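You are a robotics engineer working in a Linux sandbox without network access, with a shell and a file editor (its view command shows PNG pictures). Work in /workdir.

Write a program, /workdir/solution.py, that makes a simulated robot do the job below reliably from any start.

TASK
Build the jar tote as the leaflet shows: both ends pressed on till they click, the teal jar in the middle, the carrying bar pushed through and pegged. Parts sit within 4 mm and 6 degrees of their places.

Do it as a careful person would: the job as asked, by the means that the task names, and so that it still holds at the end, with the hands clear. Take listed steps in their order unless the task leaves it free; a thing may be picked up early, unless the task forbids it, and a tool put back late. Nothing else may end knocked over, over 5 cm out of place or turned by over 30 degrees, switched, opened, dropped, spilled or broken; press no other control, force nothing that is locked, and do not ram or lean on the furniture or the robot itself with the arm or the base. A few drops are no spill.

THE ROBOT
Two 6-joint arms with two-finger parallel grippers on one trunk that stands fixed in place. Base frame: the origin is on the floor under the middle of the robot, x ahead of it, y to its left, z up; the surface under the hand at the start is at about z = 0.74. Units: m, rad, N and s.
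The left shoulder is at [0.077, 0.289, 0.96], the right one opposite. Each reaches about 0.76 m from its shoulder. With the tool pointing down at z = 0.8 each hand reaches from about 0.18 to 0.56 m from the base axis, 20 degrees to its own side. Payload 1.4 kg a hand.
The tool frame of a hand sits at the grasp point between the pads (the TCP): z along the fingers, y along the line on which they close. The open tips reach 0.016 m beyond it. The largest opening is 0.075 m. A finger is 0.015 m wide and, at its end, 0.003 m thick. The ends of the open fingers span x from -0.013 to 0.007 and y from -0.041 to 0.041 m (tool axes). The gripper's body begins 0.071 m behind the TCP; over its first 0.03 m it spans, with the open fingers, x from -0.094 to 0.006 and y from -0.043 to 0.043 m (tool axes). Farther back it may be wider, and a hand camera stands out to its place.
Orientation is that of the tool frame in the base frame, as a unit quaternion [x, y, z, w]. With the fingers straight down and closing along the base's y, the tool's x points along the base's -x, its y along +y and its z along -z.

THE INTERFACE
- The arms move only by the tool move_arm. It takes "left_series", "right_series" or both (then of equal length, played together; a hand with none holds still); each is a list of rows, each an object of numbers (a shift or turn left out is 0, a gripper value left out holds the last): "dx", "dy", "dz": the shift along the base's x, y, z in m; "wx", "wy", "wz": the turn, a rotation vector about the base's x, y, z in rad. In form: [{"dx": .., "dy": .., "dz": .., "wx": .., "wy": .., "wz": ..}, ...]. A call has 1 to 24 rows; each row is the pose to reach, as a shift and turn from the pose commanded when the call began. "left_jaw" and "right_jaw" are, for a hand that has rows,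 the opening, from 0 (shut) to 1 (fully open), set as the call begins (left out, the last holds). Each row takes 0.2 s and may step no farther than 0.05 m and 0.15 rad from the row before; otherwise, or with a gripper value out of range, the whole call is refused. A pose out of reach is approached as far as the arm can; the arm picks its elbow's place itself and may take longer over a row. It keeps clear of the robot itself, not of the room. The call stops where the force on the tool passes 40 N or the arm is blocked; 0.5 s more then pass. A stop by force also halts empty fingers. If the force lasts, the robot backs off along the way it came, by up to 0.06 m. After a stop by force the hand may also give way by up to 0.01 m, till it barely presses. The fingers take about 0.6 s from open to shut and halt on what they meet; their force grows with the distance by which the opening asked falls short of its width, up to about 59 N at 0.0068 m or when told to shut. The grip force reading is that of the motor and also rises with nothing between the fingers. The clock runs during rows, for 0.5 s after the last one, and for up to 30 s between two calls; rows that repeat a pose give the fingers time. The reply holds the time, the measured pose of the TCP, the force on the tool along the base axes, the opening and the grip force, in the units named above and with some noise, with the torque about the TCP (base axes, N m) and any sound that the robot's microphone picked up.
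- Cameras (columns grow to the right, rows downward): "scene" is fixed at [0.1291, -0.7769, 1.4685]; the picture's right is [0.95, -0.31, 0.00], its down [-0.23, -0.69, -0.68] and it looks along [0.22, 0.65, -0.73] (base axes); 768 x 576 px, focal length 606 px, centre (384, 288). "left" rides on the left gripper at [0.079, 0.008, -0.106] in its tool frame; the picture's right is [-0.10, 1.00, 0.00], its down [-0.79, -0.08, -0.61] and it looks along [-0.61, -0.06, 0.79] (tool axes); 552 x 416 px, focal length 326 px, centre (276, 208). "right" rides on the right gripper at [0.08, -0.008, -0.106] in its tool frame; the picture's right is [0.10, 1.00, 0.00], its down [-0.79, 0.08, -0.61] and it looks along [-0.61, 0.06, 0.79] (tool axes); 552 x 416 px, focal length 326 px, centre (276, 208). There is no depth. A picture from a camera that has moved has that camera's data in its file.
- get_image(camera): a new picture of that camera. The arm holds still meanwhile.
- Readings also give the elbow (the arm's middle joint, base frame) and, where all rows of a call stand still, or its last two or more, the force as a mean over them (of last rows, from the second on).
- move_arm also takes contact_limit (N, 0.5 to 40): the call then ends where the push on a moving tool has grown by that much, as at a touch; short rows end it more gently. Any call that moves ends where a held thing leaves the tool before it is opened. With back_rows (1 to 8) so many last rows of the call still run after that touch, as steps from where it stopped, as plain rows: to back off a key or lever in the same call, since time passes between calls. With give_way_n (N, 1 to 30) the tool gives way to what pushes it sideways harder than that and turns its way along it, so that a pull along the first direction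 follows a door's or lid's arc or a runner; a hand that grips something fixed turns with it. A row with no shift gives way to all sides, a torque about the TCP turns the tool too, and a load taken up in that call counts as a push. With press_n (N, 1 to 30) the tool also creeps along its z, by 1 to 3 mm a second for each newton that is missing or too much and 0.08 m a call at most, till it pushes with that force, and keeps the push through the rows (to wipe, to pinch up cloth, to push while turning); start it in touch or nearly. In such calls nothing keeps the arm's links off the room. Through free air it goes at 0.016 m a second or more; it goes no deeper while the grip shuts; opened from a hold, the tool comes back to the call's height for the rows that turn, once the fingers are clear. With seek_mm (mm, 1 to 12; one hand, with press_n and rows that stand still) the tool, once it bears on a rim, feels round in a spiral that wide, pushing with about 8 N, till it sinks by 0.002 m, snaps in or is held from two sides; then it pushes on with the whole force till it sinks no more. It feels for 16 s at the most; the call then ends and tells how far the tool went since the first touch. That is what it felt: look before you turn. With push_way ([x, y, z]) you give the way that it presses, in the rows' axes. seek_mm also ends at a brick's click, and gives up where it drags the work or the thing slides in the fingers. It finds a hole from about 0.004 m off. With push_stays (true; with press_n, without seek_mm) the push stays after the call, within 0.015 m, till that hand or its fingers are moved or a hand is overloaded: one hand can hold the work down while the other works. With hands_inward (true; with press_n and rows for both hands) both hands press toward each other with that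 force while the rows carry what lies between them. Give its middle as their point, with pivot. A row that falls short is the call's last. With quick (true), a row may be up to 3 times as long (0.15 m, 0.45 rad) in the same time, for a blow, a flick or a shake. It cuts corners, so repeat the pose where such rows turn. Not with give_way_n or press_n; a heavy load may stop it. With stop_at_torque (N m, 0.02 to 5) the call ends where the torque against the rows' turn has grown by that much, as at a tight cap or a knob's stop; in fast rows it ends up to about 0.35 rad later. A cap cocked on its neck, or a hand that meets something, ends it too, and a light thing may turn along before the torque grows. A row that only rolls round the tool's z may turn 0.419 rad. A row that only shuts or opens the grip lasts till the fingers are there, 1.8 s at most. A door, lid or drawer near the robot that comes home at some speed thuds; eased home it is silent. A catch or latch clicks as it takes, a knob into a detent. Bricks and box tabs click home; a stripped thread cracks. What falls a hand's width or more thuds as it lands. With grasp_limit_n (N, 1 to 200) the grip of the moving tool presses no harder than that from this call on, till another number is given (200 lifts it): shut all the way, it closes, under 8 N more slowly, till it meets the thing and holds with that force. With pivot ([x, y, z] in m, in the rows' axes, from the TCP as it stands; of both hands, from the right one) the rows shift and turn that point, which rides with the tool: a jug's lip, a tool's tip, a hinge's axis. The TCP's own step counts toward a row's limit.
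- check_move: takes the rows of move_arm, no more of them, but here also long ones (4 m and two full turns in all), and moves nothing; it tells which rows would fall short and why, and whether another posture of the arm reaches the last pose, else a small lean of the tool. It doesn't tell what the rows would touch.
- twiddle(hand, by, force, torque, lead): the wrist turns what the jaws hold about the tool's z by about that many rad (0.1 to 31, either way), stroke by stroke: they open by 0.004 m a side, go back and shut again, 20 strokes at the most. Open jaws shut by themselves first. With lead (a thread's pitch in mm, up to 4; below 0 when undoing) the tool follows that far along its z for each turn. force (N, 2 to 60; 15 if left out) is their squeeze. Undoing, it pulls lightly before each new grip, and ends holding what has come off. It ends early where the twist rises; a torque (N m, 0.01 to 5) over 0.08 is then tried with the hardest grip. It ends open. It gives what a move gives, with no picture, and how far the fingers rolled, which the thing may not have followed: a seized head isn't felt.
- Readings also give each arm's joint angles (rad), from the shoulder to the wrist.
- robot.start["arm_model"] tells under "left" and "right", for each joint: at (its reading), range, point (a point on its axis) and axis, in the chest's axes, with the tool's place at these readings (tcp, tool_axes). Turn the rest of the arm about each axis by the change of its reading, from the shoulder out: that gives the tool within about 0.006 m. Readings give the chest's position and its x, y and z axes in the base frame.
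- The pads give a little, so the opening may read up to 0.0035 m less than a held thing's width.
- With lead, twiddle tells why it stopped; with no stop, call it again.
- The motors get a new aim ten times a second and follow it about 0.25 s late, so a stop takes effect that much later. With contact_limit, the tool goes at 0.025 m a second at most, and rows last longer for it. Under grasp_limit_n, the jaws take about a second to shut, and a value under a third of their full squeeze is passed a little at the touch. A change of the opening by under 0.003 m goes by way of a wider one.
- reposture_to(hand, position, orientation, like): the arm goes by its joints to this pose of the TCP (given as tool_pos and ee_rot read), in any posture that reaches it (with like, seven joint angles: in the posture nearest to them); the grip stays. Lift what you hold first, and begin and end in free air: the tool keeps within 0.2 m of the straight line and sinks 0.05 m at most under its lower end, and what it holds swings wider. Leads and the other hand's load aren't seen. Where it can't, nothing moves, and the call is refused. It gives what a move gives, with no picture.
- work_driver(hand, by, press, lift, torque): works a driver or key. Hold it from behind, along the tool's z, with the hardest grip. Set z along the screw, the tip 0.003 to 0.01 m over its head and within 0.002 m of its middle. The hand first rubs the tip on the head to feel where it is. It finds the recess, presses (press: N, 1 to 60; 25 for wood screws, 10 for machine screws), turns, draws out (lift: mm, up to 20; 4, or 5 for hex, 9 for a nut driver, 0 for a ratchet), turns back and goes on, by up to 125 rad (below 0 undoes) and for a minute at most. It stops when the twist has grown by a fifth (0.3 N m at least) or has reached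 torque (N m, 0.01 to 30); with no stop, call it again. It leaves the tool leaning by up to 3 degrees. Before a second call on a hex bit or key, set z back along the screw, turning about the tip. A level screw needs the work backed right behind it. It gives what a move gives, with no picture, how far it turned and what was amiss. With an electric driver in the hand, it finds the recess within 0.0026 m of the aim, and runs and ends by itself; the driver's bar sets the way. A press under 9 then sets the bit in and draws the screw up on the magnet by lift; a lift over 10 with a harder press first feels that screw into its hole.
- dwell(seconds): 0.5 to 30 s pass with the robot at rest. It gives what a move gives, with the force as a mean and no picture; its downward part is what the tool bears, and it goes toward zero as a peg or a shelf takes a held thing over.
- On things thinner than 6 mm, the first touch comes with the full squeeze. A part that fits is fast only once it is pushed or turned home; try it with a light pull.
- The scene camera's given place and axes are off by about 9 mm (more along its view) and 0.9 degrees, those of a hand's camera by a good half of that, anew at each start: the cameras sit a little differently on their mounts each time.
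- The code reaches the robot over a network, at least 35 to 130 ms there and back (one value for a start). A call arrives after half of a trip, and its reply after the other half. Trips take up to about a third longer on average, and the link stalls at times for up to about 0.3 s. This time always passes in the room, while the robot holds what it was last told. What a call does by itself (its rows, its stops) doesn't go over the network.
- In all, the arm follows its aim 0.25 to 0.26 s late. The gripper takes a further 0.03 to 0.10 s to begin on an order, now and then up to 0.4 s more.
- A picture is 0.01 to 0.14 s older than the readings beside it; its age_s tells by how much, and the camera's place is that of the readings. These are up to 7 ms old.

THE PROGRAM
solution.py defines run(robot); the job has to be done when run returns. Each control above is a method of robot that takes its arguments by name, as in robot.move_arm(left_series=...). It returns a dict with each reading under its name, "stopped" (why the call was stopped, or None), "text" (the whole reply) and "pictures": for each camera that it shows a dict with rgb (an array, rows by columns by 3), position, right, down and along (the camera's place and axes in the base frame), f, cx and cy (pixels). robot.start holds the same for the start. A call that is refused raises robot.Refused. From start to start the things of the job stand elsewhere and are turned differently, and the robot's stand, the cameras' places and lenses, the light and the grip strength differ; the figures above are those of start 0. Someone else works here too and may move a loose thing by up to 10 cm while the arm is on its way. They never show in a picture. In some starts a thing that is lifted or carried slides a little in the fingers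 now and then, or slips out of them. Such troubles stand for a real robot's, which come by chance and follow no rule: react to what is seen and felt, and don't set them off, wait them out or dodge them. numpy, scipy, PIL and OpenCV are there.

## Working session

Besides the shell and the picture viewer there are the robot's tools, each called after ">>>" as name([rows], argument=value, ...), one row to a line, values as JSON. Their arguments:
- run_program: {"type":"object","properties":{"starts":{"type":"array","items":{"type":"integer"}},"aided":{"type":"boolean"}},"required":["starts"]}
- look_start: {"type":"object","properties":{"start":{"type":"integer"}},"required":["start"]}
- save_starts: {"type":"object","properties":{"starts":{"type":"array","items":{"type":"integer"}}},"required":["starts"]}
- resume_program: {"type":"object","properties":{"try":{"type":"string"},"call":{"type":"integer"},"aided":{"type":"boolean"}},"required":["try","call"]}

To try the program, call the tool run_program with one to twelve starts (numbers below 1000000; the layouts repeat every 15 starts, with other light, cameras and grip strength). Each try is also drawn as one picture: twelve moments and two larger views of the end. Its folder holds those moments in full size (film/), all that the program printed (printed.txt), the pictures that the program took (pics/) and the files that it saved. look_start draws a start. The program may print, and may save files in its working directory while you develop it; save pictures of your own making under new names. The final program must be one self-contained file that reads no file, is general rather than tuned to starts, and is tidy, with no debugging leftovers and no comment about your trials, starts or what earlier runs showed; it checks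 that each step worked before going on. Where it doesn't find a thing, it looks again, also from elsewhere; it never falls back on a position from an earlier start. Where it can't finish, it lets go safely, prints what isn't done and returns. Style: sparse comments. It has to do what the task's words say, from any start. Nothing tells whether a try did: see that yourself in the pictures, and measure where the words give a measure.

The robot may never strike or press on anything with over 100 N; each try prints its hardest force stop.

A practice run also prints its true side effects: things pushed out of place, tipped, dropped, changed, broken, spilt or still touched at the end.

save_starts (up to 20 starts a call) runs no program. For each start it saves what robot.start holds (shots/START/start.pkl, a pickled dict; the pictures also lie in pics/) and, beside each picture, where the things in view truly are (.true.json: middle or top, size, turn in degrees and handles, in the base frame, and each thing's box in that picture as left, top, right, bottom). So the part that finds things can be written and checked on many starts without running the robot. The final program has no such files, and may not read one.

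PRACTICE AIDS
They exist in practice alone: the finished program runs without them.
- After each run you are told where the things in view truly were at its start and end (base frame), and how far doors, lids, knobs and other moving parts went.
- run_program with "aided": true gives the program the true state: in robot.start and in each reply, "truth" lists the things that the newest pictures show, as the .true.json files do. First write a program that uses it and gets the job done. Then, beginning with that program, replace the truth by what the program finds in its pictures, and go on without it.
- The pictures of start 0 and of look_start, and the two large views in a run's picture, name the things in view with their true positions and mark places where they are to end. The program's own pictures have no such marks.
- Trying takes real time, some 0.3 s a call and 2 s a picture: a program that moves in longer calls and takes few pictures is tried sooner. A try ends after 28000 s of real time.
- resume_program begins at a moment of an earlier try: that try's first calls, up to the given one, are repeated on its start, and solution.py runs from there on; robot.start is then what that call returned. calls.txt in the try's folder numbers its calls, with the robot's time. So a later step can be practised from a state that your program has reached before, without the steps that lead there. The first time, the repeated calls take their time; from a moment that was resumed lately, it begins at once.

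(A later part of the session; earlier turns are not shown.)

```bash
cd /workdir/src; cat g_find.py; sed -n 258,320p d_view.py
```

```text
# ---------------------------------------------------------------- finding the things

ROUND = ("jar", "teal jar", "peg")
HOLDERS = {"end": "stand", "peg": "block"}
# How each kind may lie on the table; the first way is the upright one.
RESTS = {kind: [np.eye(4)] for kind in SHAPES}
RESTS["end"].append(pose((-0.085, 0, 0.008), rot(EY * np.pi / 2)))
RESTS["slat"].append(pose((0, 0.014, 0.006), rot(EX * np.pi / 2)))
RESTS["bar"] = [pose(0.008 * EZ), pose(0.008 * EZ, rot(EX * np.pi / 2))]
RESTS["jar"] += [pose((-0.03, 0, 0.025), rot(EY * np.pi / 2)), pose(0.06 * EZ, rot(EY * np.pi))]
RESTS["teal jar"] = RESTS["jar"]
RESTS["peg"] += [pose((-0.026, 0, 0.007), rot(EY * np.pi / 2)), pose(0.0522 * EZ, rot(EY * np.pi))]
WORK_AREA = np.array([(0.17, -0.62), (0.7, 0.52)])
# Shoulder, elbow and wrist for looking at the near, middle and far part of the table.
GAZES = np.array([(-0.11, 0.3, -0.14), (-0.12, 0.14, -0.22), (0.02, -0.04, -0.34)])


def overlap(a, b):
    if norm(a.middle() - b.middle()) > a.shape.radius + b.shape.radius:
        return False
    if {a.kind, b.kind} == {"peg", "block"} and abs(a.pose()[2, 3] - b.pose()[2, 3]) > 0.004:
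        return False
    return any((second.shape.distance(carry(inv(second.pose()) @ first.pose(), first.shape.dots[:200])) < -0.002).any()
               or norm(first.middle() - second.middle()) < 0.008 for first, second in ((a, b), (b, a)))


def leeway(kind, place, askew):
    """How far from a guess a thing may lie, one column a way; askew is 0 for one that lies flat, and up to 1."""
    ways = np.diag(doubt((35, 35, 0.15 + 20 * askew), (0.05 + 14 * askew, 0.05 + 14 * askew, 14)))
    if kind in ROUND:
        ways[3:] -= np.outer(place[:3, 2], place[:3, 2]) @ ways[3:]
    return ways


def lowest(shape, T):
    return carry(T, shape.corners)[:, 2].min()


def levelled(thing):
    """The nearest pose in which a thing rests flat on the table."""
    T = thing.pose()
    up = T[2, :3]
    faces = [EZ * np.sign(up[2]), unit(up * (1, 1, 0))] if thing.kind in ROUND else np.diag(np.sign(up))
    T = turned(T, np.cross(T[:3, :3] @ max(faces, key=up.dot), EZ), thing.middle())
    return shifted(T, (TABLE - lowest(thing.shape, T)) * EZ)


class Scout:
    """Finds the things that the world lacks, and how far the free table reaches."""

    def __init__(self, world):
        self.world, self.mirages, self.area = world, [], WORK_AREA.copy()

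    def lacking(self):
        return [kind for kind, count in STOCK.items() if len(self.world.all(kind)) < count]

    def seeds(self, view, eye, known):
        """The pixels over the work area that show none of the known things."""
        u = np.dstack(np.meshgrid(*(np.arange(0, n, 4) for n in view.size))).reshape(-1, 2)
        rays = view.rays(u) @ eye[:3, :3].T
        spots = eye[:2, 3] + rays[:, :2] * (TABLE + 0.02 - eye[2, 3]) / np.minimum(rays[:, 2:], -1e-3)
        area = ((spots > self.area[0]) & (spots < self.area[1])).all(1).reshape(view.size[::-1] // 4)
        known = view.silhouette([(thing.shape, inv(eye) @ thing.pose(), 0) for thing in known])
        return cv2.resize(area.astype(np.uint8), tuple(view.size)) * (1 - view.covered) * (1 - known)

    def guesses(self, view, eye, kind, effort):
        """Where a thing may be: upright; with some effort also lying; with more also leaning on other things."""
        world, shape = self.world, SHAPES[kind]
        rests = RESTS[kind][:1 + effort]
        if effort > 1 and kind in GRASPS:
            tilts = [pose(R=rot(world.rng.normal(size=3) * (0.15, 0.25 * (effort - 1) ** 1.5, 0))) @ rest
                     for rest in rests[:2] + 2 * rests[:2][-1:]]
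            rests = rests + [shifted(T, (world.rng.uniform(0, 0.025) - lowest(shape, T)) * EZ) for T in tilts]
        bare = self.seeds(view, eye, world.things)
        anywhere = self.seeds(view, eye, world.all(kind)) if effort > 1 else bare
        return [place for i, rest in enumerate(rests) for place in
                view.guesses(shape, rest, eye, anywhere if i > 3 else bare, world.rng)[:STOCK.get(kind, 1) + 3]]

    def candidates(self, view, camera, kind, effort):
        """Sightings of new things of a kind, the best first; each with its merit, its guess and how askew it may be."""
        world, shape, eye = self.world, SHAPES[kind], camera.pose()
        parts, found, sway = world.robot_parts(camera, eye), [], world.belief.spread(None, camera)
        places = [(holder.pose() @ pose(seat), True) for holder in world.all(HOLDERS.get(kind)) for seat in SEATS[kind]]
        for place, sunk in places + [(place, False) for place in self.guesses(view, eye, kind, effort)]:
            trial = Thing(kind, shape, place)
            leaning = kind in GRASPS and not sunk and (effort > 1 or (effort and self.crowded(trial)))
            if self.taken(trial, world.all(kind) if leaning else world.things):
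                continue
            blockers, fits = world.stage(trial, eye, parts)[2], []
            for askew in range(1 + leaning):
                own = adjoint(inv(eye)) @ trial.sway() @ leeway(kind, place, askew) * (0.05 if sunk else 1)
                start = fits[0].pose if fits and fits[0].support > 0.7 else inv(eye) @ place
                fits.append(view.find(shape, start, own @ own.T + sway, blockers, world.rng, within=3 + 3 * askew))
            fit, askew = (fits[-1], 1) if fits[-1].support > fits[0].support + 0.04 else (fits[0], 0.25 * leaning)
            trial.place, share = eye @ fit.pose, fit.count / view.whole(shape, fit.pose) + 0.3 * sunk
            merit = min(fit.support - 0.78, (share - 0.75) / 2)
            if share > 0.55 and fit.count > 50:
                merit = max(merit, fit.support - 0.92)
            merit -= 0.1 * any(norm(trial.middle() - spot) < 0.025 for name, spot in self.mirages if name == kind)
            absurd = leaning and (lowest(shape, trial.place) < TABLE - 0.015 or (kind == "peg" and self.in_tote(trial)))
            if (merit > -0.15 and fit.count >= 15 and fit.colour > 0.35 and not absurd
                    and self.surroundings(view, eye, trial, blockers) > (0.6 if leaning else 0.3)):
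                found.append((merit, fit, place, askew))
        return sorted(found, key=lambda each: -each[1].support - 0.3 * each[1].colour - 0.2 * each[0])

    def crowded(self, trial):
        return self.world.spare(carry(trial.pose(), trial.shape.probes), np.zeros(48), [trial]).min() < 0.02

    def taken(self, trial, things):
        return any(thing.shape.radius > 0.6 * trial.shape.radius and overlap(trial, thing) for thing in things)

    def in_tote(self, thing):
        floor, = self.world.all("floor")
        return (abs(carry(inv(floor.pose()) @ thing.pose(), thing.shape.probes)[:, :2]) < (0.13, 0.055)).all(1).any()

    def surroundings(self, view, eye, trial, blockers):
        """How well the table shows round a thing's foot, as it does not round one drawn on the leaflet."""
        ring = carry(trial.pose(), trial.shape.probes) + circle(0.012, 0, sides=48)
        X = carry(inv(eye), ring * (1, 1, 0) + TABLE * EZ)
        X = X[view.sees(X, (blockers[0] + [(trial.shape, inv(eye) @ trial.pose(), MM)], blockers[1]))]
        return 1 if len(X) < 8 else likeness(view.sample(view.tones, view.project(X)), GREEN).mean()

    def discover(self, view, camera, kind, effort, ease):
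        world = self.world
        for merit, sighting, place, askew in self.candidates(view, camera, kind, effort):
            trial = Thing(kind, SHAPES[kind], camera.pose() @ sighting.pose)
            weak = merit < -ease * (2.5 if askew == 0.25 else 1)
            if weak or len(world.all(kind)) == STOCK.get(kind) or self.taken(trial, world.things):
                continue
            for smaller in [thing for thing in world.things if overlap(trial, thing) and thing.parent is None]:
                world.forget(smaller)
            thing = world.add(kind, place, leeway(kind, place, askew))
            thing.askew = askew > 0
            world.accept(thing, camera, sighting)
            trace('found', kind, thing.middle(), thing.pose()[2, :3], '%.2f %.2f %d merit %.2f' % (*sighting[3:], merit), askew)
            if kind == "full stand":
                return self.unpack(thing)

    def verify(self, thing):
        """Looks at a thing from close by, and from other sides till it is clear how it lies, or that it is not there."""
        world, seen = self.world, 0
        floor, = world.all("floor")
        free = [arm for arm in world.arms if arm.held is None]
        watcher = min(free, key=lambda arm: norm(arm.chain.points[0] - thing.middle()))
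        world.park(world.other(watcher))
        for _ in range(3):
            seen += world.examine(watcher, thing)
            tips = carry(inv(floor.pose()) @ thing.pose(), thing.shape.probes[:2])
            vague = unsure(world.belief.spread(thing, floor), tips, 0 * EZ)
            if thing.misses > seen or (seen > thing.askew and vague < 0.003 and thing.clearest > 0.75):
                break
        trace('verified', thing.kind, seen, thing.misses, vague / MM, thing.middle(), thing.pose()[2, :3])
        if thing.misses > seen or not seen or thing.clearest < 0.75:
            self.mirages.append((thing.kind, thing.middle()))
            return world.lose(thing)
        thing.hits += 1
        if thing.askew:
            self.level(thing)

    def level(self, thing):
        """A thing that is seen to lie nearly flat on the table does so exactly."""
        flat_pose, probes = levelled(thing), thing.shape.probes
        off = (carry(thing.pose(), probes) - carry(flat_pose, probes))[:, 2]
        if off.max() < 0.004 or not self.crowded(thing):
            there = adjoint(pose(-thing.middle()))
            information = there.T @ np.diag(np.array([0, 0, 1, 1, 1, 0]) / doubt(0.2, 0.1) ** 2) @ there
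            self.world.belief.learn(thing, None, flat_pose, information)
            thing.askew = False

    def unpack(self, stand):
        stand.kind, stand.shape = "stand", SHAPES["stand"]
        for seat in SEATS["end"]:
            end = self.world.add("end", pose(seat), doubt((1, 3, 0.3), (0.1, 1, 0.5)))
            end.parent = stand
            self.world.belief.attach(end, None)

    def scan(self, camera, effort=0):
        world, ease = self.world, 0.04 * min(max(effort - 1, 0), 1)
        view = world.picture(camera)
        world.check(view, camera, world.things, world.all("slat") + world.all("bar"))
        for thing in [thing for thing in world.things if thing.parent is None and thing.misses > min(thing.hits, 2)]:
            world.lose(thing)
        if not world.all("floor"):
            self.discover(view, camera, "floor", 0, ease)
        if not world.all("floor") or world.vagueness(world.all("floor")[0], camera) > 0.008:
            return view
        if not world.all("stand") and not world.all("end"):
            self.discover(view, camera, "full stand", 0, ease + 0.08)
        for kind in self.lacking():
            if effort or kind not in ("stand", "end"):
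                self.discover(view, camera, kind, effort, ease)
        if camera.parent is not None:
            X = carry(inv(camera.pose()), GRID)
            world.green |= view.frames(X) & (view.sample(view.paint_map(GREEN, 4), view.project(X) / 2) > 0.6)
        return view

    def bounds(self):
        """Puts the wall where the table's green ends on the left, and the leaflet where it ends ahead."""
        world, x, y = self.world, GRID[0, :, 0], GRID[:, 0, 1]
        for thing in world.things:
            world.green |= thing.shape.distance(carry(inv(thing.pose()), GRID.reshape(-1, 3))).reshape(len(y), -1) < 0.03
        world.wall = np.median(np.where(world.green, y[:, None], 0).max(0)[(x > 0.25) & (x < 0.5)]) + 0.01
        self.area[1, 1] = world.wall
        middle = (y > -0.5) & (y < 0.3)
        bands = np.lib.stride_tricks.sliding_window_view(np.where(world.green, x, 0).max(1)[middle], 40)
        first = np.sort(bands, 1)[:, -12:].mean(1).argmin()
        world.leaflet = np.percentile(bands[first], 60) + 0.005, y[middle][first + 20]

    def viewpoints(self, first, stray):
        """Takes the free hands' cameras over the table, and yields one at each stop."""
        world = self.world
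        for arm in (first, world.other(first)):
            turns = (0.6, -0.25) if arm.hand == "right" else (-0.7, 0.0)
            for turn, gazes in zip(turns, (GAZES[[1, 2, 0]], GAZES) if arm.held is None else ()):
                world.park(world.other(arm))
                for gaze in gazes:
                    aside = world.rng.uniform(-stray, stray, 6) * (0.25, 0.05, 0, 0, 0.15, 0.5)
                    world.go(arm, np.r_[turn, gaze, 0, 0] + aside, jaw=0.02)
                    yield arm.camera
                if turn > 0.5:
                    yield world.scene

    def survey(self):
        for camera in self.viewpoints(self.world.arms[1], 0):
            self.scan(camera)
        self.bounds()

    def search(self, first, rounds):
        """Looks from ever new places till each thing is known and has been seen again."""
        world = self.world
        for again in range(rounds):
            for camera in self.viewpoints(first, 1):
                self.scan(camera, 1 + again)
                self.verify_new()
                if not self.lacking() and all(thing.hits for thing in world.things):
                    return

    def verify_new(self):
        world = self.world
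        for thing in [thing for thing in world.things if not thing.hits and thing.kind in GRASPS]:
            if thing in world.things and thing.parent is None and any(floor.hits for floor in world.all("floor")):
                self.verify(thing)
        return found

    def guesses(self, shape, rest, eye, seeds, rng):
        """Places on the table, best first, where a shape lying at rest would show as the seed pixels do."""
        upward = np.nonzero(shape.normals @ rest[2, :3] > -0.5)[0]
        kinds, counts = np.unique(shape.dot_paint[upward], return_counts=True)
        weights = counts ** 0.5 / (counts ** 0.5).sum()
        some = np.concatenate([upward[shape.dot_paint[upward] == paint][:int(56 * weight)]
                               for paint, weight in zip(kinds, weights)])
        dots, normals, paints = carry(rest, shape.dots[some]), shape.normals[some] @ rest[:3, :3].T, shape.dot_paint[some]
        groups = paints[:, None] == kinds
        corners = carry(rest, shape.corners)
        low, high = corners.min(0), corners.max(0)
        shares = np.linspace(low, high, 6)
        halo = np.array([(x, y, 0, way) for y, way in ((low[1], -1), (high[1], 1)) for x in shares[:, 0]]
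                        + [(x, y, way, 0) for x, way in ((low[0], -1), (high[0], 1)) for y in shares[1::3, 1]])
        outward = halo[:, 2:] @ (1, 1j)
        halo = halo[:, :2] @ (1, 1j) + 0.006 * outward
        back, overhead, half = inv(eye), eye[0, 3] + 1j * eye[1, 3], seeds[::2, ::2].astype(np.float32)

        def pixels(xy, z):
            return self.project(carry(back, np.dstack([xy.real, xy.imag, np.broadcast_to(TABLE + z, xy.shape)])))

        def showing(u, wanted, blur, otherwise):
            known = 1 - self.sample(half, u / 2)
            return self.painted(u, wanted, blur) * (1 - known) + otherwise * known

        def rate(at, yaw, blur, lenience):
            turn = np.exp(1j * yaw)[:, None]
            xy, ring = at[:, None] + turn * (dots[:, :2] @ (1, 1j)), at[:, None] + turn * halo
            facing = (((overhead - xy) * (turn * (normals[:, :2] @ (1, 1j))).conj()).real
                      + (eye[2, 3] - TABLE - dots[:, 2]) * normals[:, 2]) > 0.15 * abs(overhead - xy)
            behind = ((ring - overhead) * (turn * outward).conj()).real > 0
            shown = (showing(pixels(xy, dots[:, 2]), paints, blur, 0.25) * facing) @ groups
            inside = (((shown + 0.1) / (1.0 * facing @ groups + 0.3) + lenience) ** weights).prod(1) - lenience
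            around = showing(pixels(ring, min(high[2], 0.06) * behind), np.full(len(halo), GREEN), blur, 0.5)
            return inside * (0.4 + around.mean(1))

        at = yaw = np.zeros(0)
        for paint in np.unique(paints[dots[:, 2] < low[2] + 0.045]):
            odds = (self.paint_map(paint, 2) ** 2 * half).ravel().astype(float)
            if odds.sum() > 4:
                count = int((4000 if shape.radius > 0.05 else 1200) * np.mean(paints == paint))
                rows, columns = np.divmod(rng.choice(len(odds), count, p=odds / odds.sum()), half.shape[1])
                rays = self.rays(2.0 * np.c_[columns, rows]) @ eye[:3, :3].T
                dot, turn = rng.choice(dots[paints == paint], count), rng.uniform(-np.pi, np.pi, count)
                spot = overhead + rays[:, :2] @ (1, 1j) * (TABLE + dot[:, 2] - eye[2, 3]) / rays[:, 2]
                at, yaw = np.r_[at, spot - np.exp(1j * turn) * (dot[:, :2] @ (1, 1j))], np.r_[yaw, turn]
        if not len(at):
            return []
        for blur, step, most in ((4, 0.1, 24), (4, 0.06, 24), (2, 0.04, 12), (2, 0.02, 10), (2, 0, 10)):
            score, best = rate(at, yaw, blur, 2 * step), []
            while len(best) < most and score.max() > 0.12:
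                best.append(score.argmax())
                score[abs(at - at[best[-1]]) + 0.3 * shape.radius * abs(wrap(yaw - yaw[best[-1]], np.pi)) < 0.025] = 0
            if not best or not step:
                return [flat(at[i].real, at[i].imag, TABLE, yaw[i]) @ rest for i in best]
            jolt = rng.normal(size=(3, 50, len(best))) * step * (np.arange(50) > 0)[:, None]
            sizes = high - low + 0.04
            at = (at[best] + np.exp(1j * yaw[best]) * (jolt[0] * sizes[0] + 1j * jolt[1] * sizes[1])).ravel()
            yaw = (yaw[best] + jolt[2] * 0.08 / shape.radius).ravel()
```

```bash
cd /workdir/src; cat h_grasp.py
```

```text
# ---------------------------------------------------------------- grasps, and the places where parts go

# The tool's pose in the thing's frame once it is held and as the fingers close, which may tip it.
Grasp = namedtuple("Grasp", "hold take width opening tip cost")
PAD = np.array([-1, 0, 8]) * MM
BACK, ABOVE = 0.025, 0.035


def pinch(point, across, along, lean, width, cost=0.0, tip=0, short=0):
    along = rot(across * lean * DEG) @ along
    hold = pose(np.multiply(point, MM), np.c_[np.cross(across, along), across, along]) @ pose(-PAD - short * MM * EZ)
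    take = turned(hold, EX * tip * DEG, np.array([0, 0, 0.018]))
    take = take @ pose(-0.013 * abs(np.sin(tip * DEG)) * EZ)
    opening = min(width + 16 + 14 * abs(np.sin(tip * DEG)), 74)
    return Grasp(hold, take, width * MM, opening * MM, tip, cost + (lean / 60) ** 2 + abs(tip) / 15 + short / 8)


def blind(x, lean):
    """Whether the hand's camera sees neither shoulder of a slat held like this."""
    return x > np.interp(lean, (-40, -10, 10, 30), (-10, -45, -45, -90))


def make_grasps():
    leans = range(-130, 131, 10)
    sideways = [lean for lean in leans if abs(lean) > 40]
    grasps = {"end": [pinch((0, 0, 163), EX, -EZ, lean, 16, cost=0.3) for lean in leans]
              + [pinch((0, 0, 146), EY, -EZ, lean, 44) for lean in leans]
              + [pinch((0, 0, z), EY, -EZ, lean, 44, short=4) for z in (133, 146, 157) for lean in sideways[::2]]
              + [pinch((0, y, z), EX, -EY, lean, 16, cost=1.5) for y, z in ((48, 8), (25, 90), (14, 130))
                 for lean in (-40, -20, 0, 20, 40)],
              "slat": [pinch((x, 0, 14), EY, -EZ, lean, 12, cost=(x / 80) ** 2 + blind(x, lean), tip=tip)
                       for x in range(-90, 91, 15) for lean in range(-40, 41, 10) for tip in (0, -15, 15, -25, 25, -35, 35)]
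              + [pinch((x, -4, 14), EZ, EY, lean, 28, cost=1 + (x / 60) ** 2) for x in range(-90, 91, 30)
                 for lean in (-30, 0, 30)],
              "bar": [pinch((x, 0, 2), EY, -EZ, lean, 16) for x in range(-120, 121, 15) for lean in range(-45, 46, 15)]
              + [pinch((x, -3, 0), EZ, EY, lean, 16, cost=1) for x in range(-120, 121, 30) for lean in (-30, 0, 30)],
              "jar": [pinch((0, 0, 56), EY, -EZ, lean, 42.4) for lean in leans]
              + [pinch((0, 0, 30), EY, -EZ, lean, 50, cost=1) for lean in leans],
              "peg": [pinch((0, 0, 45), EY, -EZ, lean, 14) for lean in leans]
              + [pinch((0, 0, 45), EY, -EZ, lean, 14, short=4) for lean in sideways]}
    for kind, choice in grasps.items():
        bodies = [(grasp, hand_balls(round(grasp.width / MM))[:-FINGER_BALLS]) for grasp in choice]
        grasps[kind] = [grasp for grasp, balls in bodies
                        if (SHAPES[kind].distance(carry(grasp.hold, balls[:, :3])) > balls[:, 3] + 0.003).all()]
    grasps["teal jar"] = grasps["jar"]
    return grasps


GRASPS = make_grasps()
# The turns that leave a thing as it was.
ALIKE = {kind: np.array([flat(0, 0, 0, yaw * DEG) for yaw in range(0, 360, 15)]) for kind in ROUND}
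ALIKE["end"] = ALIKE["jar"][::12]
for name in ("slat", "bar"):
    ALIKE[name] = np.array([turned(np.eye(4), np.pi * axis, SHAPES[name].middle) for axis in (0 * EX, EX, EY, EZ)])


def straightening(kind, T):
    """Of the turns that leave a thing as it was, the one that best undoes the turn of the pose T."""
    return ALIKE[kind][np.einsum("ab,nba->n", T[:3, :3], ALIKE[kind][:, :3, :3]).argmax()]


# How far a part may stay behind after its stages. One that is well in drops home by itself; a pull might lift the tote.
LAGS = {"slat": (4.5, 7.5, np.inf), "peg": (3.4, 5, np.inf)}


class Site:
    """Where a part goes in its base, and how it gets there against the way.

    It arrives at hover, is lined up at ready till its key points are within play, and goes in by stages.
    It must be held within a span of its length. Snug tells how closely its seat, the goal in the floor, fixes it.
    """

    def __init__(self, name, kind, base, place, keys, play, hover, ready, stages, snug, way=EZ, span=(-150, 150)):
        self.name, self.kind, self.base, self.place, self.goal, self.way = name, kind, base, place, place, way
        self.keys, self.play, self.span = np.array(keys) * MM, play * MM, np.array(span) * MM
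        self.ready, self.stages, self.snug = ready, stages, snug
        self.hover, self.lags = self.backed(hover * MM), np.array(LAGS.get(kind, (4.2,) * 3)) * MM

    def pose(self):
        return self.base.pose() @ self.place

    def backed(self, by):
        return shifted(self.ready, by * self.way)

    def draw(self):
        """The shift that takes a peg, and the bar with it, to its goal."""
        return np.clip((inv(self.base.place @ self.place) @ self.goal)[0, 3], -0.006, 0.006) * EX * (self.kind == "peg")

    def miss(self, thing, step):
        """How far each key point of a thing is from where a step has it, along the site's axes."""
        return carry(inv(self.pose()) @ thing.pose(), self.keys) - carry(step, self.keys)

    def offset(self, thing):
        """The shift of a seated part's middle from its goal, and its turn."""
        middle = pose(thing.shape.middle)
        offset = gap(self.goal @ middle, thing.place @ straightening(self.kind, inv(self.goal) @ thing.place) @ middle)
        return offset * (1, 1, 1, 1, 1, self.kind not in ROUND)

    def holds(self, thing, within=3.5 * MM):
        offset = self.offset(thing)
        return norm(offset[:3]) < within and norm(offset[3:]) < 5 * DEG


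def at(x=0.0, y=0.0, z=0.0):
    return pose(np.array([x, y, z]) * MM)


def end_site(floor, side):
    return Site("end", "end", floor, at(115 * side, 0, 12), [(0, -20, 0), (0, 20, 0)], 1, 23, at(z=15), [[at(z=6)]],
                doubt(0.1, 0.05), span=(125, 171))


def slat_site(floor, side, level):
    """One tenon dips in, the shoulder is drawn against that end, and then the other tenon follows.

    Both come in over the ends' sloping flanks, which lead them into the slots.
    """
    mouth = 58 - 28 * level

    def slant(shift, low, high):
        first, second = (np.array([x, -side * np.interp(z, (-7, -2), (0, 2)), mouth + z]) for x, z in ((107, low), (-107, high)))
        along = unit(first - second)
        across = unit(np.cross(EZ, along))
        return pose(((first + second) / 2 + shift * EX) * MM, np.c_[along, across, np.cross(along, across)])

    stages = [[slant(-3, -2, 14), slant(-3, -9, 9)],
              [slant(3.5, -9, 9), slant(3.5, -9, 2), slant(3, -9, -2), slant(1.5, -13, -13)],
              [at(z=mouth - 18), at(z=-1)]]
    return Site(("lower slat", "upper slat")[level], "slat", floor, at(0, 43.1 * side, 26 + 28 * level),
                [(107, 0, 0), (-107, 0, 0)], 1.6, 15, slant(-3, 5, 20), stages, doubt((0.8, 0.4, 0.15), (1, 0.05, 0.15)))


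def jar_site(floor, side):
    kind = "jar" if side else "teal jar"
    return Site(kind, kind, floor, at(68 * side, 0, 12), [(0, 0, 0)], 2, 68, at(z=11), [[at(z=-1)]],
                doubt((1, 1, 0.15), (0.2, 0.2, 90)))


def circling(first, last, radii, count):
    """Steps from one point to another that wind round the way between them, and end on it."""
    across = np.linalg.svd(np.subtract([last], first))[2][1:]
    turns = 1.1 * np.arange(count)
    rings = np.linspace(*radii, count)[:, None] * np.c_[np.cos(turns), np.sin(turns)] @ across
    return [at(*point) for point in np.linspace(first, last, count) + rings] + [at(*last)]


def bar_site(floor, turn, leg):
    """Through the first end till the bar balances in it, on through the second end, and to the middle if need be.

    The second end rocks back at a touch, and drops over the tip when the circling bar finds its hole.
    """
    place, tip, snug = flat(0, 0, 0.1581, turn), [(147, 0, 0)], doubt((30, 0.6, 0.7), (0.7, 0.15, 0.25))
    if leg == 0:
        return Site("bar's first end", "bar", floor, place @ at(-115), tip, 0.6, 22, at(-159),
                    [[at(-148)], [at(-85)], [at()]], doubt((30, 0.6, 0.7), (0.7, 9, 9)), -EX, (-80, -20))
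    if leg == 1:
        stages = [circling((-34, 0, 0), (-33, 0, 0), (0.5, 2.2), 14), circling((-12, 0, 0), (0, 0, 0), (1.2, 1), 14)]
        return Site("bar", "bar", floor, place, tip, 1, 71, at(-44), stages, snug, -EX, (50, 95))
    return Site("bar", "bar", floor, place, tip, 2, 9, at(-2), [[at()]], snug, -EX, (-70, 70))


def peg_site(bar, side):
    """The peg finds its hole, and draws the bar out a little so that its head passes the end."""
    out = side * np.sign(bar.place[0, 0])
    stages = [circling((0, 0, 20), (0, 0, 16.5), (1, 1), 12), [at(1.5 * out, 0, 18), at(1.5 * out, 0, 10)], [at(z=0.5)]]
    site = Site("peg", "peg", bar, at(132 * out, 0, -14), [(0, 0, 0)], 0.8, 19, at(z=25), stages,
                doubt((30, 0.8, 0.5), (2, 2, 90)))
    site.goal = at(132 * side, 0, 143.5)
    return site


def way_out(tools):
    """The way by which open fingers leave a thing: up, unless one of them lies under it."""
    y, z = tools[..., :3, 1], tools[..., :3, 2]
    return unit(EZ - y * y[..., 2:] - z * abs(y[..., 2:]))


def cramped(spare, room, ease=0.0):
    """The cost of having only so much distance to spare, and only so much room in the joints."""
    costs = 4 * (1 - np.minimum(spare / 0.01, 1)) ** 2 + 2 * (1 - np.minimum(room / 0.25, 1)) ** 2
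    return np.where((spare > 0.0015 - ease) & (room > 0.03 - 10 * ease), costs, np.inf)


def strain(world, arm, poses, opening, skip, load=None, beside=None, ease=0.0):
    """The cost of each row of tool poses: small with room to spare, else infinite.

    The other arm is at rest or at the joint angles beside. The load holds points of the part at a row's last pose.
    """
    q = arm.solve(poses)
    room = arm.room(q).min(1)
    able = np.nonzero(room > 0)[0]
    costs, other = np.full(len(poses), np.inf), world.other(arm)
    for some in np.array_split(able, len(able) // 200 + 1):
        if len(some):
            spare = world.clearance(arm, q[some].reshape(-1, 6), opening, skip,
                                    moved={other: other.rest if beside is None else beside})
            spare = spare.reshape(len(some), -1).min(1)
            balls = arm.balls(q[some, -1], opening)
            if load is not None:
                links = balls[:, :ARM_BALLS]
                spare = np.minimum(spare, (norm(links[:, :, None, :3] - load) - links[..., 3:]).min((1, 2)) - 0.008)
            costs[some] = cramped(spare, room[some], ease) + world.intruding(balls[:, :-FINGER_BALLS]) / 0.012
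    return costs


def moving(tools, *shifts):
    """Rows of poses: each tool pose under each of the shifts."""
    poses = np.repeat(tools[:, None], len(shifts), 1)
    for column, shift in enumerate(shifts):
        poses[:, column, :3, 3] += shift
    return poses


def strains(world, arm, frames, tools, openings, moves, skip, **options):
    """Costs by tool pose, given in a thing's frame, and by frame; moves gives the shifts for tool poses."""
    costs = np.zeros((len(tools), len(frames)))
    for opening in np.unique(openings):
        some, back = np.unique(tools[openings == opening], axis=0, return_inverse=True)
        poses = (frames @ some[:, None]).reshape(-1, 4, 4)
        found = strain(world, arm, moving(poses, *moves(poses)), opening, skip, **options)
        costs[openings == opening] = found.reshape(len(some), -1)[back.ravel()]
    return costs


def taking(world, arm, thing, T, grasps, **options):
    """The costs of taking a thing from the pose T, or from several, by grasp and by turn that leaves it as it was."""
    def moves(tools):
        return -BACK * tools[:, :3, 2], ABOVE * EZ - BACK * tools[:, :3, 2], 0.045 * EZ, 0

    frames = (T[..., None, :, :] @ ALIKE[thing.kind]).reshape(-1, 4, 4)
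    costs = strains(world, arm, frames, np.array([grasp.take for grasp in grasps]),
                    np.array([grasp.opening for grasp in grasps]), moves, [thing], **options)
    stands = (frames[:, 2, 2] > 0.99) & (thing.parent is None)
    return np.where(np.outer([grasp.tip != 0 for grasp in grasps], ~stands), np.inf, costs)


def leaving(world, arm, site, holds, widths, skip=(), ease=0.0):
    T, last = site.pose(), site.stages[-1][-1]
    third = T[:3, :3] @ gap(last, site.hover)[:3] / 3
    costs = np.maximum(
        strains(world, arm, T @ last @ ALIKE[site.kind], holds, widths + 0.006,
                lambda tools: (ABOVE * way_out(tools), third, 0), skip, ease=ease),
        strains(world, arm, T @ site.hover @ ALIKE[site.kind], holds, widths + 0.006, lambda tools: (-third, 0), skip,
                load=carry(T @ site.hover, SHAPES[site.kind].probes), ease=ease))
    tools = ALIKE[site.kind] @ holds[:, None]
    spots = (tools[..., :3, :3] @ PAD + tools[..., :3, 3])[..., SHAPES[site.kind].high.argmax()]
    if site.kind == "bar":
        costs += 1.5 * (tools[..., 0, 0] < 0.5) + (site.span[1] - spots) / 0.05
    return np.where((spots > site.span[0] - 5 * ease) & (spots < site.span[1] + 5 * ease), costs, np.inf)


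def placing(world, arm, site):
    """The costs of taking the thing in a hand to a site, for each turn that leaves it as it was."""
    return leaving(world, arm, site, inv(arm.held.place)[None], np.array([arm.opening]), [arm.held], 0.002)[0]


def onward(world, arm, thing, sites):
    """The best grasps for a hand that is to bring a thing to one of the sites, and their costs."""
    grasps = [grasp for grasp in GRASPS[thing.kind] if not grasp.tip]
    holds, widths = np.array([grasp.hold for grasp in grasps]), np.array([grasp.width for grasp in grasps])
    puts = np.min([np.full(len(grasps), 12.0)] + [leaving(world, arm, site, holds, widths, [thing]).min(1) for site in sites], 0)
    costs = puts + [grasp.cost * (1 + (put == 12)) for grasp, put in zip(grasps, puts)]
    best = np.argsort(costs)[:12]
    return [grasps[i] for i in best], costs[best]


def stopovers(world, thing, sites):
    """Free places where a thing can rest on the table, and the cost of taking it on from each to one of the sites."""
    rests, rng, count = RESTS[thing.kind][:2][::-1 if thing.kind in HOLDERS else 1], world.rng, 3000
    ways = rng.integers(len(rests), size=count)
    spots = rng.uniform((0.25, -0.35, TABLE + 0.003, -np.pi), (0.58, 0.35, TABLE + 0.003, np.pi), (count, 4))
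    places = np.array([flat(*spot) @ rests[way] for spot, way in zip(spots, ways)])
    points = thing.shape.probes @ places[:, :3, :3].transpose(0, 2, 1) + places[:, None, :3, 3]
    spare = world.spare(points.reshape(-1, 3), np.zeros(points[..., 0].size), [thing]).reshape(count, -1).min(1)
    free = np.nonzero((spare > 0.018) & world.bare(points).all(1))[0][:600 // (3 + len(ALIKE[thing.kind]) // 4)]
    costs = np.full(len(free), 20.0)
    for arm in world.arms if len(free) else ():
        grasps, own = onward(world, arm, thing, sites)
        takes = taking(world, arm, thing, places[free], grasps).reshape(len(grasps), len(free), -1)
        costs = np.minimum(costs, (own[:, None] + takes.min(2)).min(0))
    return places[free], costs + 6 * ways[free] * (thing.kind != "bar") + 3 * abs(spots[free, 1])


def laying(world, arm, thing, hold, width, places):
    """The costs of laying a thing down, by place and by turn that leaves it as it was."""
    frames = (places[:, None] @ ALIKE[thing.kind]).reshape(-1, 4, 4)
    return strains(world, arm, frames, hold[None], np.array([width + 0.016]),
                   lambda tools: (0, ABOVE * EZ, ABOVE * way_out(tools)), [thing]).reshape(len(places), len(ALIKE[thing.kind]))


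def crowding(thing, hold, width, grasps):
    """The costs of a second hand on a held thing, by grasp and turn, as far as the hands themselves are in the way."""
    mine, theirs = hand_balls(round(width / MM) + 16), hand_balls(round(max(grasp.opening for grasp in grasps) / MM))
    tools = inv(hold) @ ALIKE[thing.kind] @ np.array([grasp.hold for grasp in grasps])[:, None]
    centres = theirs[:, :3] @ tools[..., :3, :3].swapaxes(-1, -2) + tools[..., None, :3, 3]
    apart = (cdist(centres.reshape(-1, 3), mine[:, :3]) - mine[:, 3]).min(1).reshape(centres.shape[:3])
    return cramped((apart - theirs[:, 3]).min(2) - 0.012, 1)


def passing(world, giver, thing, hold, width, grasps, own):
    """How best to pass a thing to the other hand: the cost, the giver's joint angles, the grasp and its turn."""
    taker, rng, count = world.other(giver), world.rng, 1200
    pairs = (own[:, None] + crowding(thing, hold, width, grasps)).ravel()
    takes = (ALIKE[thing.kind] @ np.array([grasp.hold for grasp in grasps])[:, None]).reshape(-1, 4, 4)
    some = np.argsort(pairs)[:24]
    frames = np.array([pose(middle, rot(rng.normal(size=3) * 0.6) @ rot(EZ * rng.uniform(-np.pi, np.pi))
                            @ giver.chain.home[:3, :3] @ hold[:3, :3].T) @ pose(-thing.shape.middle)
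                       for middle in rng.uniform((0.3, -0.15, 0.98), (0.47, 0.15, 1.1), (count, 3))])
    tools = frames @ hold
    costs = strain(world, giver, moving(tools, 0, -(BACK + ABOVE) * tools[:, :3, 2]), width + 0.016, [thing])
    promise = costs + (pairs[some] + cramped(1, taker.room(taker.solve(frames[:, None] @ takes[some])))).min(1)
    found = [(np.inf, None, None, None)]
    for i in np.argsort(promise)[:min(np.isfinite(promise).sum(), 30)]:
        q = giver.solve(tools[i])
        if world.clearance(giver, q[None], width, load=Thing(thing.kind, thing.shape, inv(hold)), skip=[thing],
                           moved={taker: taker.rest}, lofty=True) > 0.02:
            total = costs[i] + own[:, None] + taking(world, taker, thing, frames[i], grasps, beside=q,
                                                     load=carry(frames[i], thing.shape.probes))
            best, turn = np.unravel_index(total.argmin(), total.shape)
            found.append((total.min() + 3, q, grasps[best], ALIKE[thing.kind][turn]))
    return min(found, key=lambda each: each[0])
```

```bash
cd /workdir/src; cat i_skill.py
```

```text
# ---------------------------------------------------------------- taking and fitting

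class Fitter:
    def __init__(self, world):
        self.world = world

    def glide(self, arm, goal, pace=0.012, **options):
        arm.drive(arm.straight(arm.pose(), goal, pace), **options)

    def settle(self, arm, goal, within=0.001):
        for _ in range(3):
            if norm(gap(arm.pose(), goal)[:3]) > within:
                self.glide(arm, goal)

    def confirm(self, arm, thing):
        """Whether a hand's camera shows a thing where it is believed to be; None if it is hidden."""
        before, misses = carry(inv(arm.pose()), thing.middle()), thing.misses
        seen = thing in self.world.look(arm.camera, thing)
        trace('confirm', (carry(inv(arm.pose()), thing.middle()) - before) / MM)
        if thing.misses > misses:
            thing.misses += 2
            return False
        return norm(carry(inv(arm.pose()), thing.middle()) - before) < 0.01 if seen else None

    def clasp(self, arm, thing, grasp):
        world = self.world

        def tool(back=0.0, above=0.0):
            return shifted(thing.pose() @ grasp.take @ pose(-back * EZ), above * EZ)

        if world.other(arm).held is not thing:
            world.park(world.other(arm))
        world.go(arm, arm.solve(tool(BACK, ABOVE)), jaw=grasp.opening)
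        hover, looks = arm.pose(), [self.confirm(arm, thing)]
        if False not in looks:
            self.glide(arm, tool(BACK))
            looks.append(self.confirm(arm, thing))
        if False in looks or not any(looks):
            self.glide(arm, hover)
            thing.misses += 2 * (looks == [None, None])
            raise Trouble(f"the {thing.kind} is not where it was")
        self.glide(arm, tool(), 0.006)
        self.settle(arm, tool(), 0.0015)
        trace('at grasp', gap(tool(), arm.pose()))
        arm.grip(0)
        trace('width', arm.opening)
        if abs(arm.opening + 0.001 - grasp.width) > 0.004:
            arm.grip(grasp.opening)
            self.glide(arm, tool(BACK))
            self.glide(arm, hover)
            raise Trouble(f"the fingers missed the {thing.kind}")

    def pick(self, arm, thing, grasp):
        lift = 0.045 if thing.parent is None else 0.07
        self.clasp(arm, thing, grasp)
        self.seize(arm, thing, grasp)
        if thing.site is None:
            self.glide(arm, shifted(arm.pose(), lift * EZ), 0.008, free=False)
        self.world.look(arm.camera, thing)

    def seize(self, arm, thing, grasp):
        """The fingers have shut on a thing, which centres and squares it between them."""
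        belief = self.world.belief
        belief.attach(thing, arm)
        arm.held = thing
        expected = inv(grasp.hold)
        if grasp.tip:
            thing.place = expected
        frame = np.linalg.solve(thing.sway(), adjoint(arm.pose() @ pose(PAD)))
        belief.loosen(thing.slot, frame * doubt((0.5, 3, 4 if grasp.tip else 0.5), (4, 0.7, 4)))
        there = adjoint(pose(-PAD))
        information = there.T @ np.diag(np.array([0, 1, 0, 1, 0, 1]) / doubt(0.25, 0.5) ** 2) @ there
        belief.learn(thing, arm, expected, information)

    def release(self, arm, base):
        """Lets go, opening as wide as there is room for, and takes the hand clear."""
        world, thing = self.world, arm.held
        path = arm.straight(arm.pose(), shifted(arm.pose(), ABOVE * way_out(arm.pose())), 0.006)
        room = world.clearance(arm, path, arm.opening + 0.016, [thing]).min()
        arm.grip(arm.opening + np.clip(2 * room + 0.012, 0.007, 0.016))
        arm.held = None
        world.belief.attach(thing, base)
        world.belief.loosen(thing.slot, doubt(1, 1))
        self.glide(arm, shifted(arm.pose(), ABOVE * way_out(arm.pose())), 0.006)

    def regrasp(self, arm, sites):
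        """Lays the thing in a hand down, or passes it to the other, so that it can then go to one of the sites."""
        world, thing, hold = self.world, arm.held, inv(arm.held.place)
        places, costs = stopovers(world, thing, sites)
        costs = costs[:, None] + laying(world, arm, thing, hold, arm.opening, places)
        cost, *meeting = passing(world, arm, thing, hold, arm.opening, *onward(world, world.other(arm), thing, sites))
        trace('regrasp', cost, costs.min(initial=np.inf), len(places))
        if sites and cost < costs.min(initial=np.inf):
            return self.hand_over(arm, *meeting)
        if np.isinf(costs).all():
            raise Trouble(f"no free spot for the {thing.kind}")
        best, turn = np.unravel_index(costs.argmin(), costs.shape)
        self.set_down(arm, places[best] @ ALIKE[thing.kind][turn])

    def hand_over(self, giver, q, grasp, turn):
        world, thing, taker = self.world, giver.held, self.world.other(giver)
        world.park(taker)
        world.go(giver, q)
        world.look(giver.camera, thing)
        thing.place = thing.place @ turn
        self.clasp(taker, thing, grasp)
        giver.grip(giver.opening + 0.016)
        giver.held = None
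        self.seize(taker, thing, grasp)
        self.glide(giver, giver.pose() @ pose(-(BACK + ABOVE) * EZ), 0.008)
        world.park(giver)
        world.look(taker.camera, thing)

    def set_down(self, arm, place):
        world, thing = self.world, arm.held
        world.park(world.other(arm))
        world.go(arm, arm.solve(shifted(place, ABOVE * EZ) @ inv(thing.place)))
        world.look(arm.camera, thing)
        self.glide(arm, place @ inv(thing.place), 0.006, free=False)
        self.release(arm, None)
        world.belief.loosen(thing.slot, world.slack(thing) / 3)
        world.look(arm.camera, thing)


class Insertion:
    """Takes the thing in a hand to its site and into it."""

    def __init__(self, fitter, arm, site):
        self.fitter, self.world, self.arm, self.site, self.thing = fitter, fitter.world, arm, site, arm.held
        if self.thing.site is None:
            turn = inv(ALIKE[site.kind][placing(self.world, arm, site).argmin()])
        else:
            turn = straightening(site.kind, inv(site.pose()) @ self.thing.pose())
        self.thing.place = self.thing.place @ turn
        self.planned, self.watcher, self.spoilt = inv(self.thing.place), None, []
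        self.seen, self.blind = set(), True
        self.floor, = self.world.all("floor")
        self.gates = self.world.all("end") if site.kind == "bar" else []

    def tool(self, step):
        """Where the tool must be for the thing to be at a step of its way in."""
        spin = yaw_of((self.planned @ self.thing.place)[:3, 0]) if self.thing.kind in ROUND else 0
        return self.site.pose() @ step @ flat(0, 0, 0, spin) @ inv(self.thing.place)

    def aside(self):
        return norm(np.cross(self.site.miss(self.thing, self.site.ready), self.site.way)).max()

    def lag(self, step):
        return (self.site.miss(self.thing, step) @ self.site.way).max()

    def doubt(self):
        base = self.site.base
        keys = carry(inv(base.pose()) @ self.thing.pose(), self.site.keys)
        return unsure(self.world.belief.spread(self.thing, base), keys, self.site.place[:3, :3] @ self.site.way)

    def rocked(self):
        """How far, at its hole, an end leans at the most."""
        return max((0.146 * abs(end.place[0, 2]) for end in self.gates), default=0)

    def tell(self, word, step):
        trace('  ', word, (self.site.miss(self.thing, step) / MM).round(1).tolist(), 'tilt', (rotvec((inv(self.site.pose() @ step) @ self.thing.pose())[:3, :3]) / DEG).round(1),
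              'sd %.2f' % (self.doubt() / MM), [round(e.place[0, 2] * 146, 1) for e in self.gates] or '', 'F', np.round(self.arm.reply[self.arm.hand + '_force'], 1))

    def look(self, camera=None):
        """Where the watching hand misses the thing, the holding one looks too, and takes over if it sees the site."""
        camera, marks = camera or self.watcher or self.arm.camera, {self.site.base, *self.gates}
        self.world.tow_pegs()
        seen = self.world.look(camera, self.thing, *marks)
        if camera is self.watcher and self.thing not in seen:
            self.spoilt = self.spoilt[-2:] + [camera.pose()[:3, 3]]
        if self.thing.misses and self.arm.held and camera is self.watcher:
            own = self.world.look(self.arm.camera, self.thing, *marks)
            self.watcher = camera if marks.isdisjoint(own) else None
            seen += own
        self.seen.update(seen)
        self.blind = marks.isdisjoint(seen)

    def run(self):
        arm, site, glide = self.arm, self.site, self.fitter.glide
        if self.thing.site is None:
            self.world.go(arm, arm.solve(self.tool(site.hover)))
        self.look(arm.camera)
        self.tell('hover', site.hover)
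        if self.thing.misses or site.base.misses:
            self.post_watcher(0)
        self.check()
        glide(arm, self.tool(site.backed(0.009)))
        for attempt in range(6):
            self.look()
            self.post_watcher(attempt)
            self.tell('high', site.backed(0.009))
            self.line_up()
            if self.goes_in():
                return self.let_go()
            glide(arm, self.tool(site.backed(0.009)), 0.004, free=False)
            self.unsettle()
            self.look(arm.camera)
        raise Trouble(f"the {site.name} does not go in")

    def check(self):
        for thing in (self.thing, self.site.base, self.floor):
            if thing.misses > 1:
                raise Trouble(f"the {thing.kind} is not where it was")

    def sighted(self):
        return self.thing in self.seen and not self.blind

    def post_watcher(self, failures):
        """While it is unsure how the thing lies to its site, the other hand looks from new sides."""
        world, site = self.world, self.site
        for views in range(3):
            unseen = self.thing.misses or site.base.misses or not self.sighted()
            if unseen or self.doubt() > 0.85 * site.play * (1 + views / 5) or (failures % 2 and not views):
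                home = self.tool(site.stages[-1][-1])
                sweep = self.arm.solve(np.array([self.tool(site.hover), home, shifted(home, ABOVE * way_out(home))]))
                keys, way = carry(site.pose() @ site.ready, site.keys), site.pose()[:3, :3] @ site.way
                camera = world.watch(world.other(self.arm), self.thing, site.base, keys, way, sweep, spoilt=self.spoilt)
                self.watcher = camera or self.watcher
                self.look()
                self.tell('view', site.backed(0.009))
        self.check()
        if not self.sighted():
            raise Trouble(f"the {site.name} cannot be seen going in")

    def line_up(self):
        arm, site = self.arm, self.site
        for stroke in range(6):
            if stroke:
                self.fitter.glide(arm, self.tool(site.backed(0.005)), 0.004)
            self.fitter.glide(arm, self.tool(site.ready), 0.003)
            self.tell('near', site.ready)
            if self.aside() < site.play * (1 + stroke / 4):
                self.look()
                self.tell('seen', site.ready)
                if self.aside() < site.play * (1 + stroke / 4):
                    return

    def enter(self):
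        """Feeds the thing in, stage by stage; False if it is held up on the way."""
        arm, site, last = self.arm, self.site, self.site.ready
        arm.heard = ""
        for number, stage in enumerate(site.stages):
            steps = [last] + [shifted(step, site.draw() * (number > 0)) for step in stage]
            path = [arm.straight(self.tool(a), self.tool(b), max(0.002, norm(gap(a, b)[:3]) / 10))
                    for a, b in zip(steps, steps[1:])]
            arm.drive(np.concatenate(path), free=False)
            last = steps[-1]
            self.tell('in', last)
            if site.kind == "end":
                return self.press()
            self.unsettle(gap(steps[0], last)[:3])
            if site.kind == "peg":
                site.base.place, last = site.base.place @ pose(last[0, 3] * EX), shifted(last, -last[0, 3] * EX)
            self.look()
            self.tell('seen', last)
            lost = site.base.misses or self.thing.misses or (self.gates and self.blind)
            if (np.inf if lost else self.lag(last)) > site.lags[number] or self.rocked() > 0.0045:
                return False
        return True

    def goes_in(self):
        try:
            return self.enter()
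        except Trouble:
            if self.arm.opening < 0.004:
                raise
            return False

    def press(self):
        goal = self.tool(np.eye(4))
        point, last = carry(goal, PAD), 0
        for force in (4, 8, 12, 16):
            pushes = np.outer(np.linspace(last, force, 4)[1:], np.r_[-EZ, np.cross(point, -EZ)])
            self.arm.drive(np.repeat(self.arm.solve(goal)[None], 3, 0), pushes, free=False)
            self.tell('press %d' % force, np.eye(4))
            last = force
            if "snap" in self.arm.heard:
                return True
        return False

    def unsettle(self, stroke=np.zeros(3)):
        """A touch may have shifted the floor, mostly along the stroke, and the bar that lies loose in it."""
        along = self.site.pose()[:3, :3] @ stroke * (1, 1, 0)
        along = np.r_[unit(along) * min(0.4 * norm(along), 0.004), 0, 0, 0]
        self.world.belief.loosen(self.floor.slot, np.c_[np.diag(doubt((1, 1, 0), (0, 0, 0.4))), along])
        for end in self.gates:
            self.world.belief.loosen(end.slot, self.world.slack(end) / 4)
        if self.site.base is not self.floor:
            self.world.belief.loosen(self.site.base.slot, doubt((1.5, 0.4, 0.2), (0.5, 0.05, 0.1)))

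    def let_go(self):
        """Leaves the part in its seat, and sees that it stays there."""
        world, arm, thing = self.world, self.arm, self.thing
        self.fitter.glide(arm, arm.pose(), free=False)
        self.fitter.release(arm, self.floor)
        world.seat(thing, self.site)
        self.unsettle()
        self.seen.clear()
        for camera in filter(None, (arm.camera, self.watcher)):
            self.look(camera)
        for watcher in (arm, world.other(arm)):
            if thing.misses:
                world.seat(thing, self.site)
            if thing.misses or thing not in self.seen or not (thing.kind == "bar" or self.site.holds(thing, 2.5 * MM)):
                self.seen.add(world.examine(watcher, thing, *self.gates) and thing)
        trace('left', self.site.offset(thing), thing.misses, thing in self.seen)
        if thing.misses > 1:
            world.forget(thing)
            raise Trouble(f"the {thing.kind} did not stay in its place")
        if thing.kind != "bar" and not self.site.holds(thing):
            thing.site = None
            raise Trouble(f"the {thing.kind} does not sit well")
```

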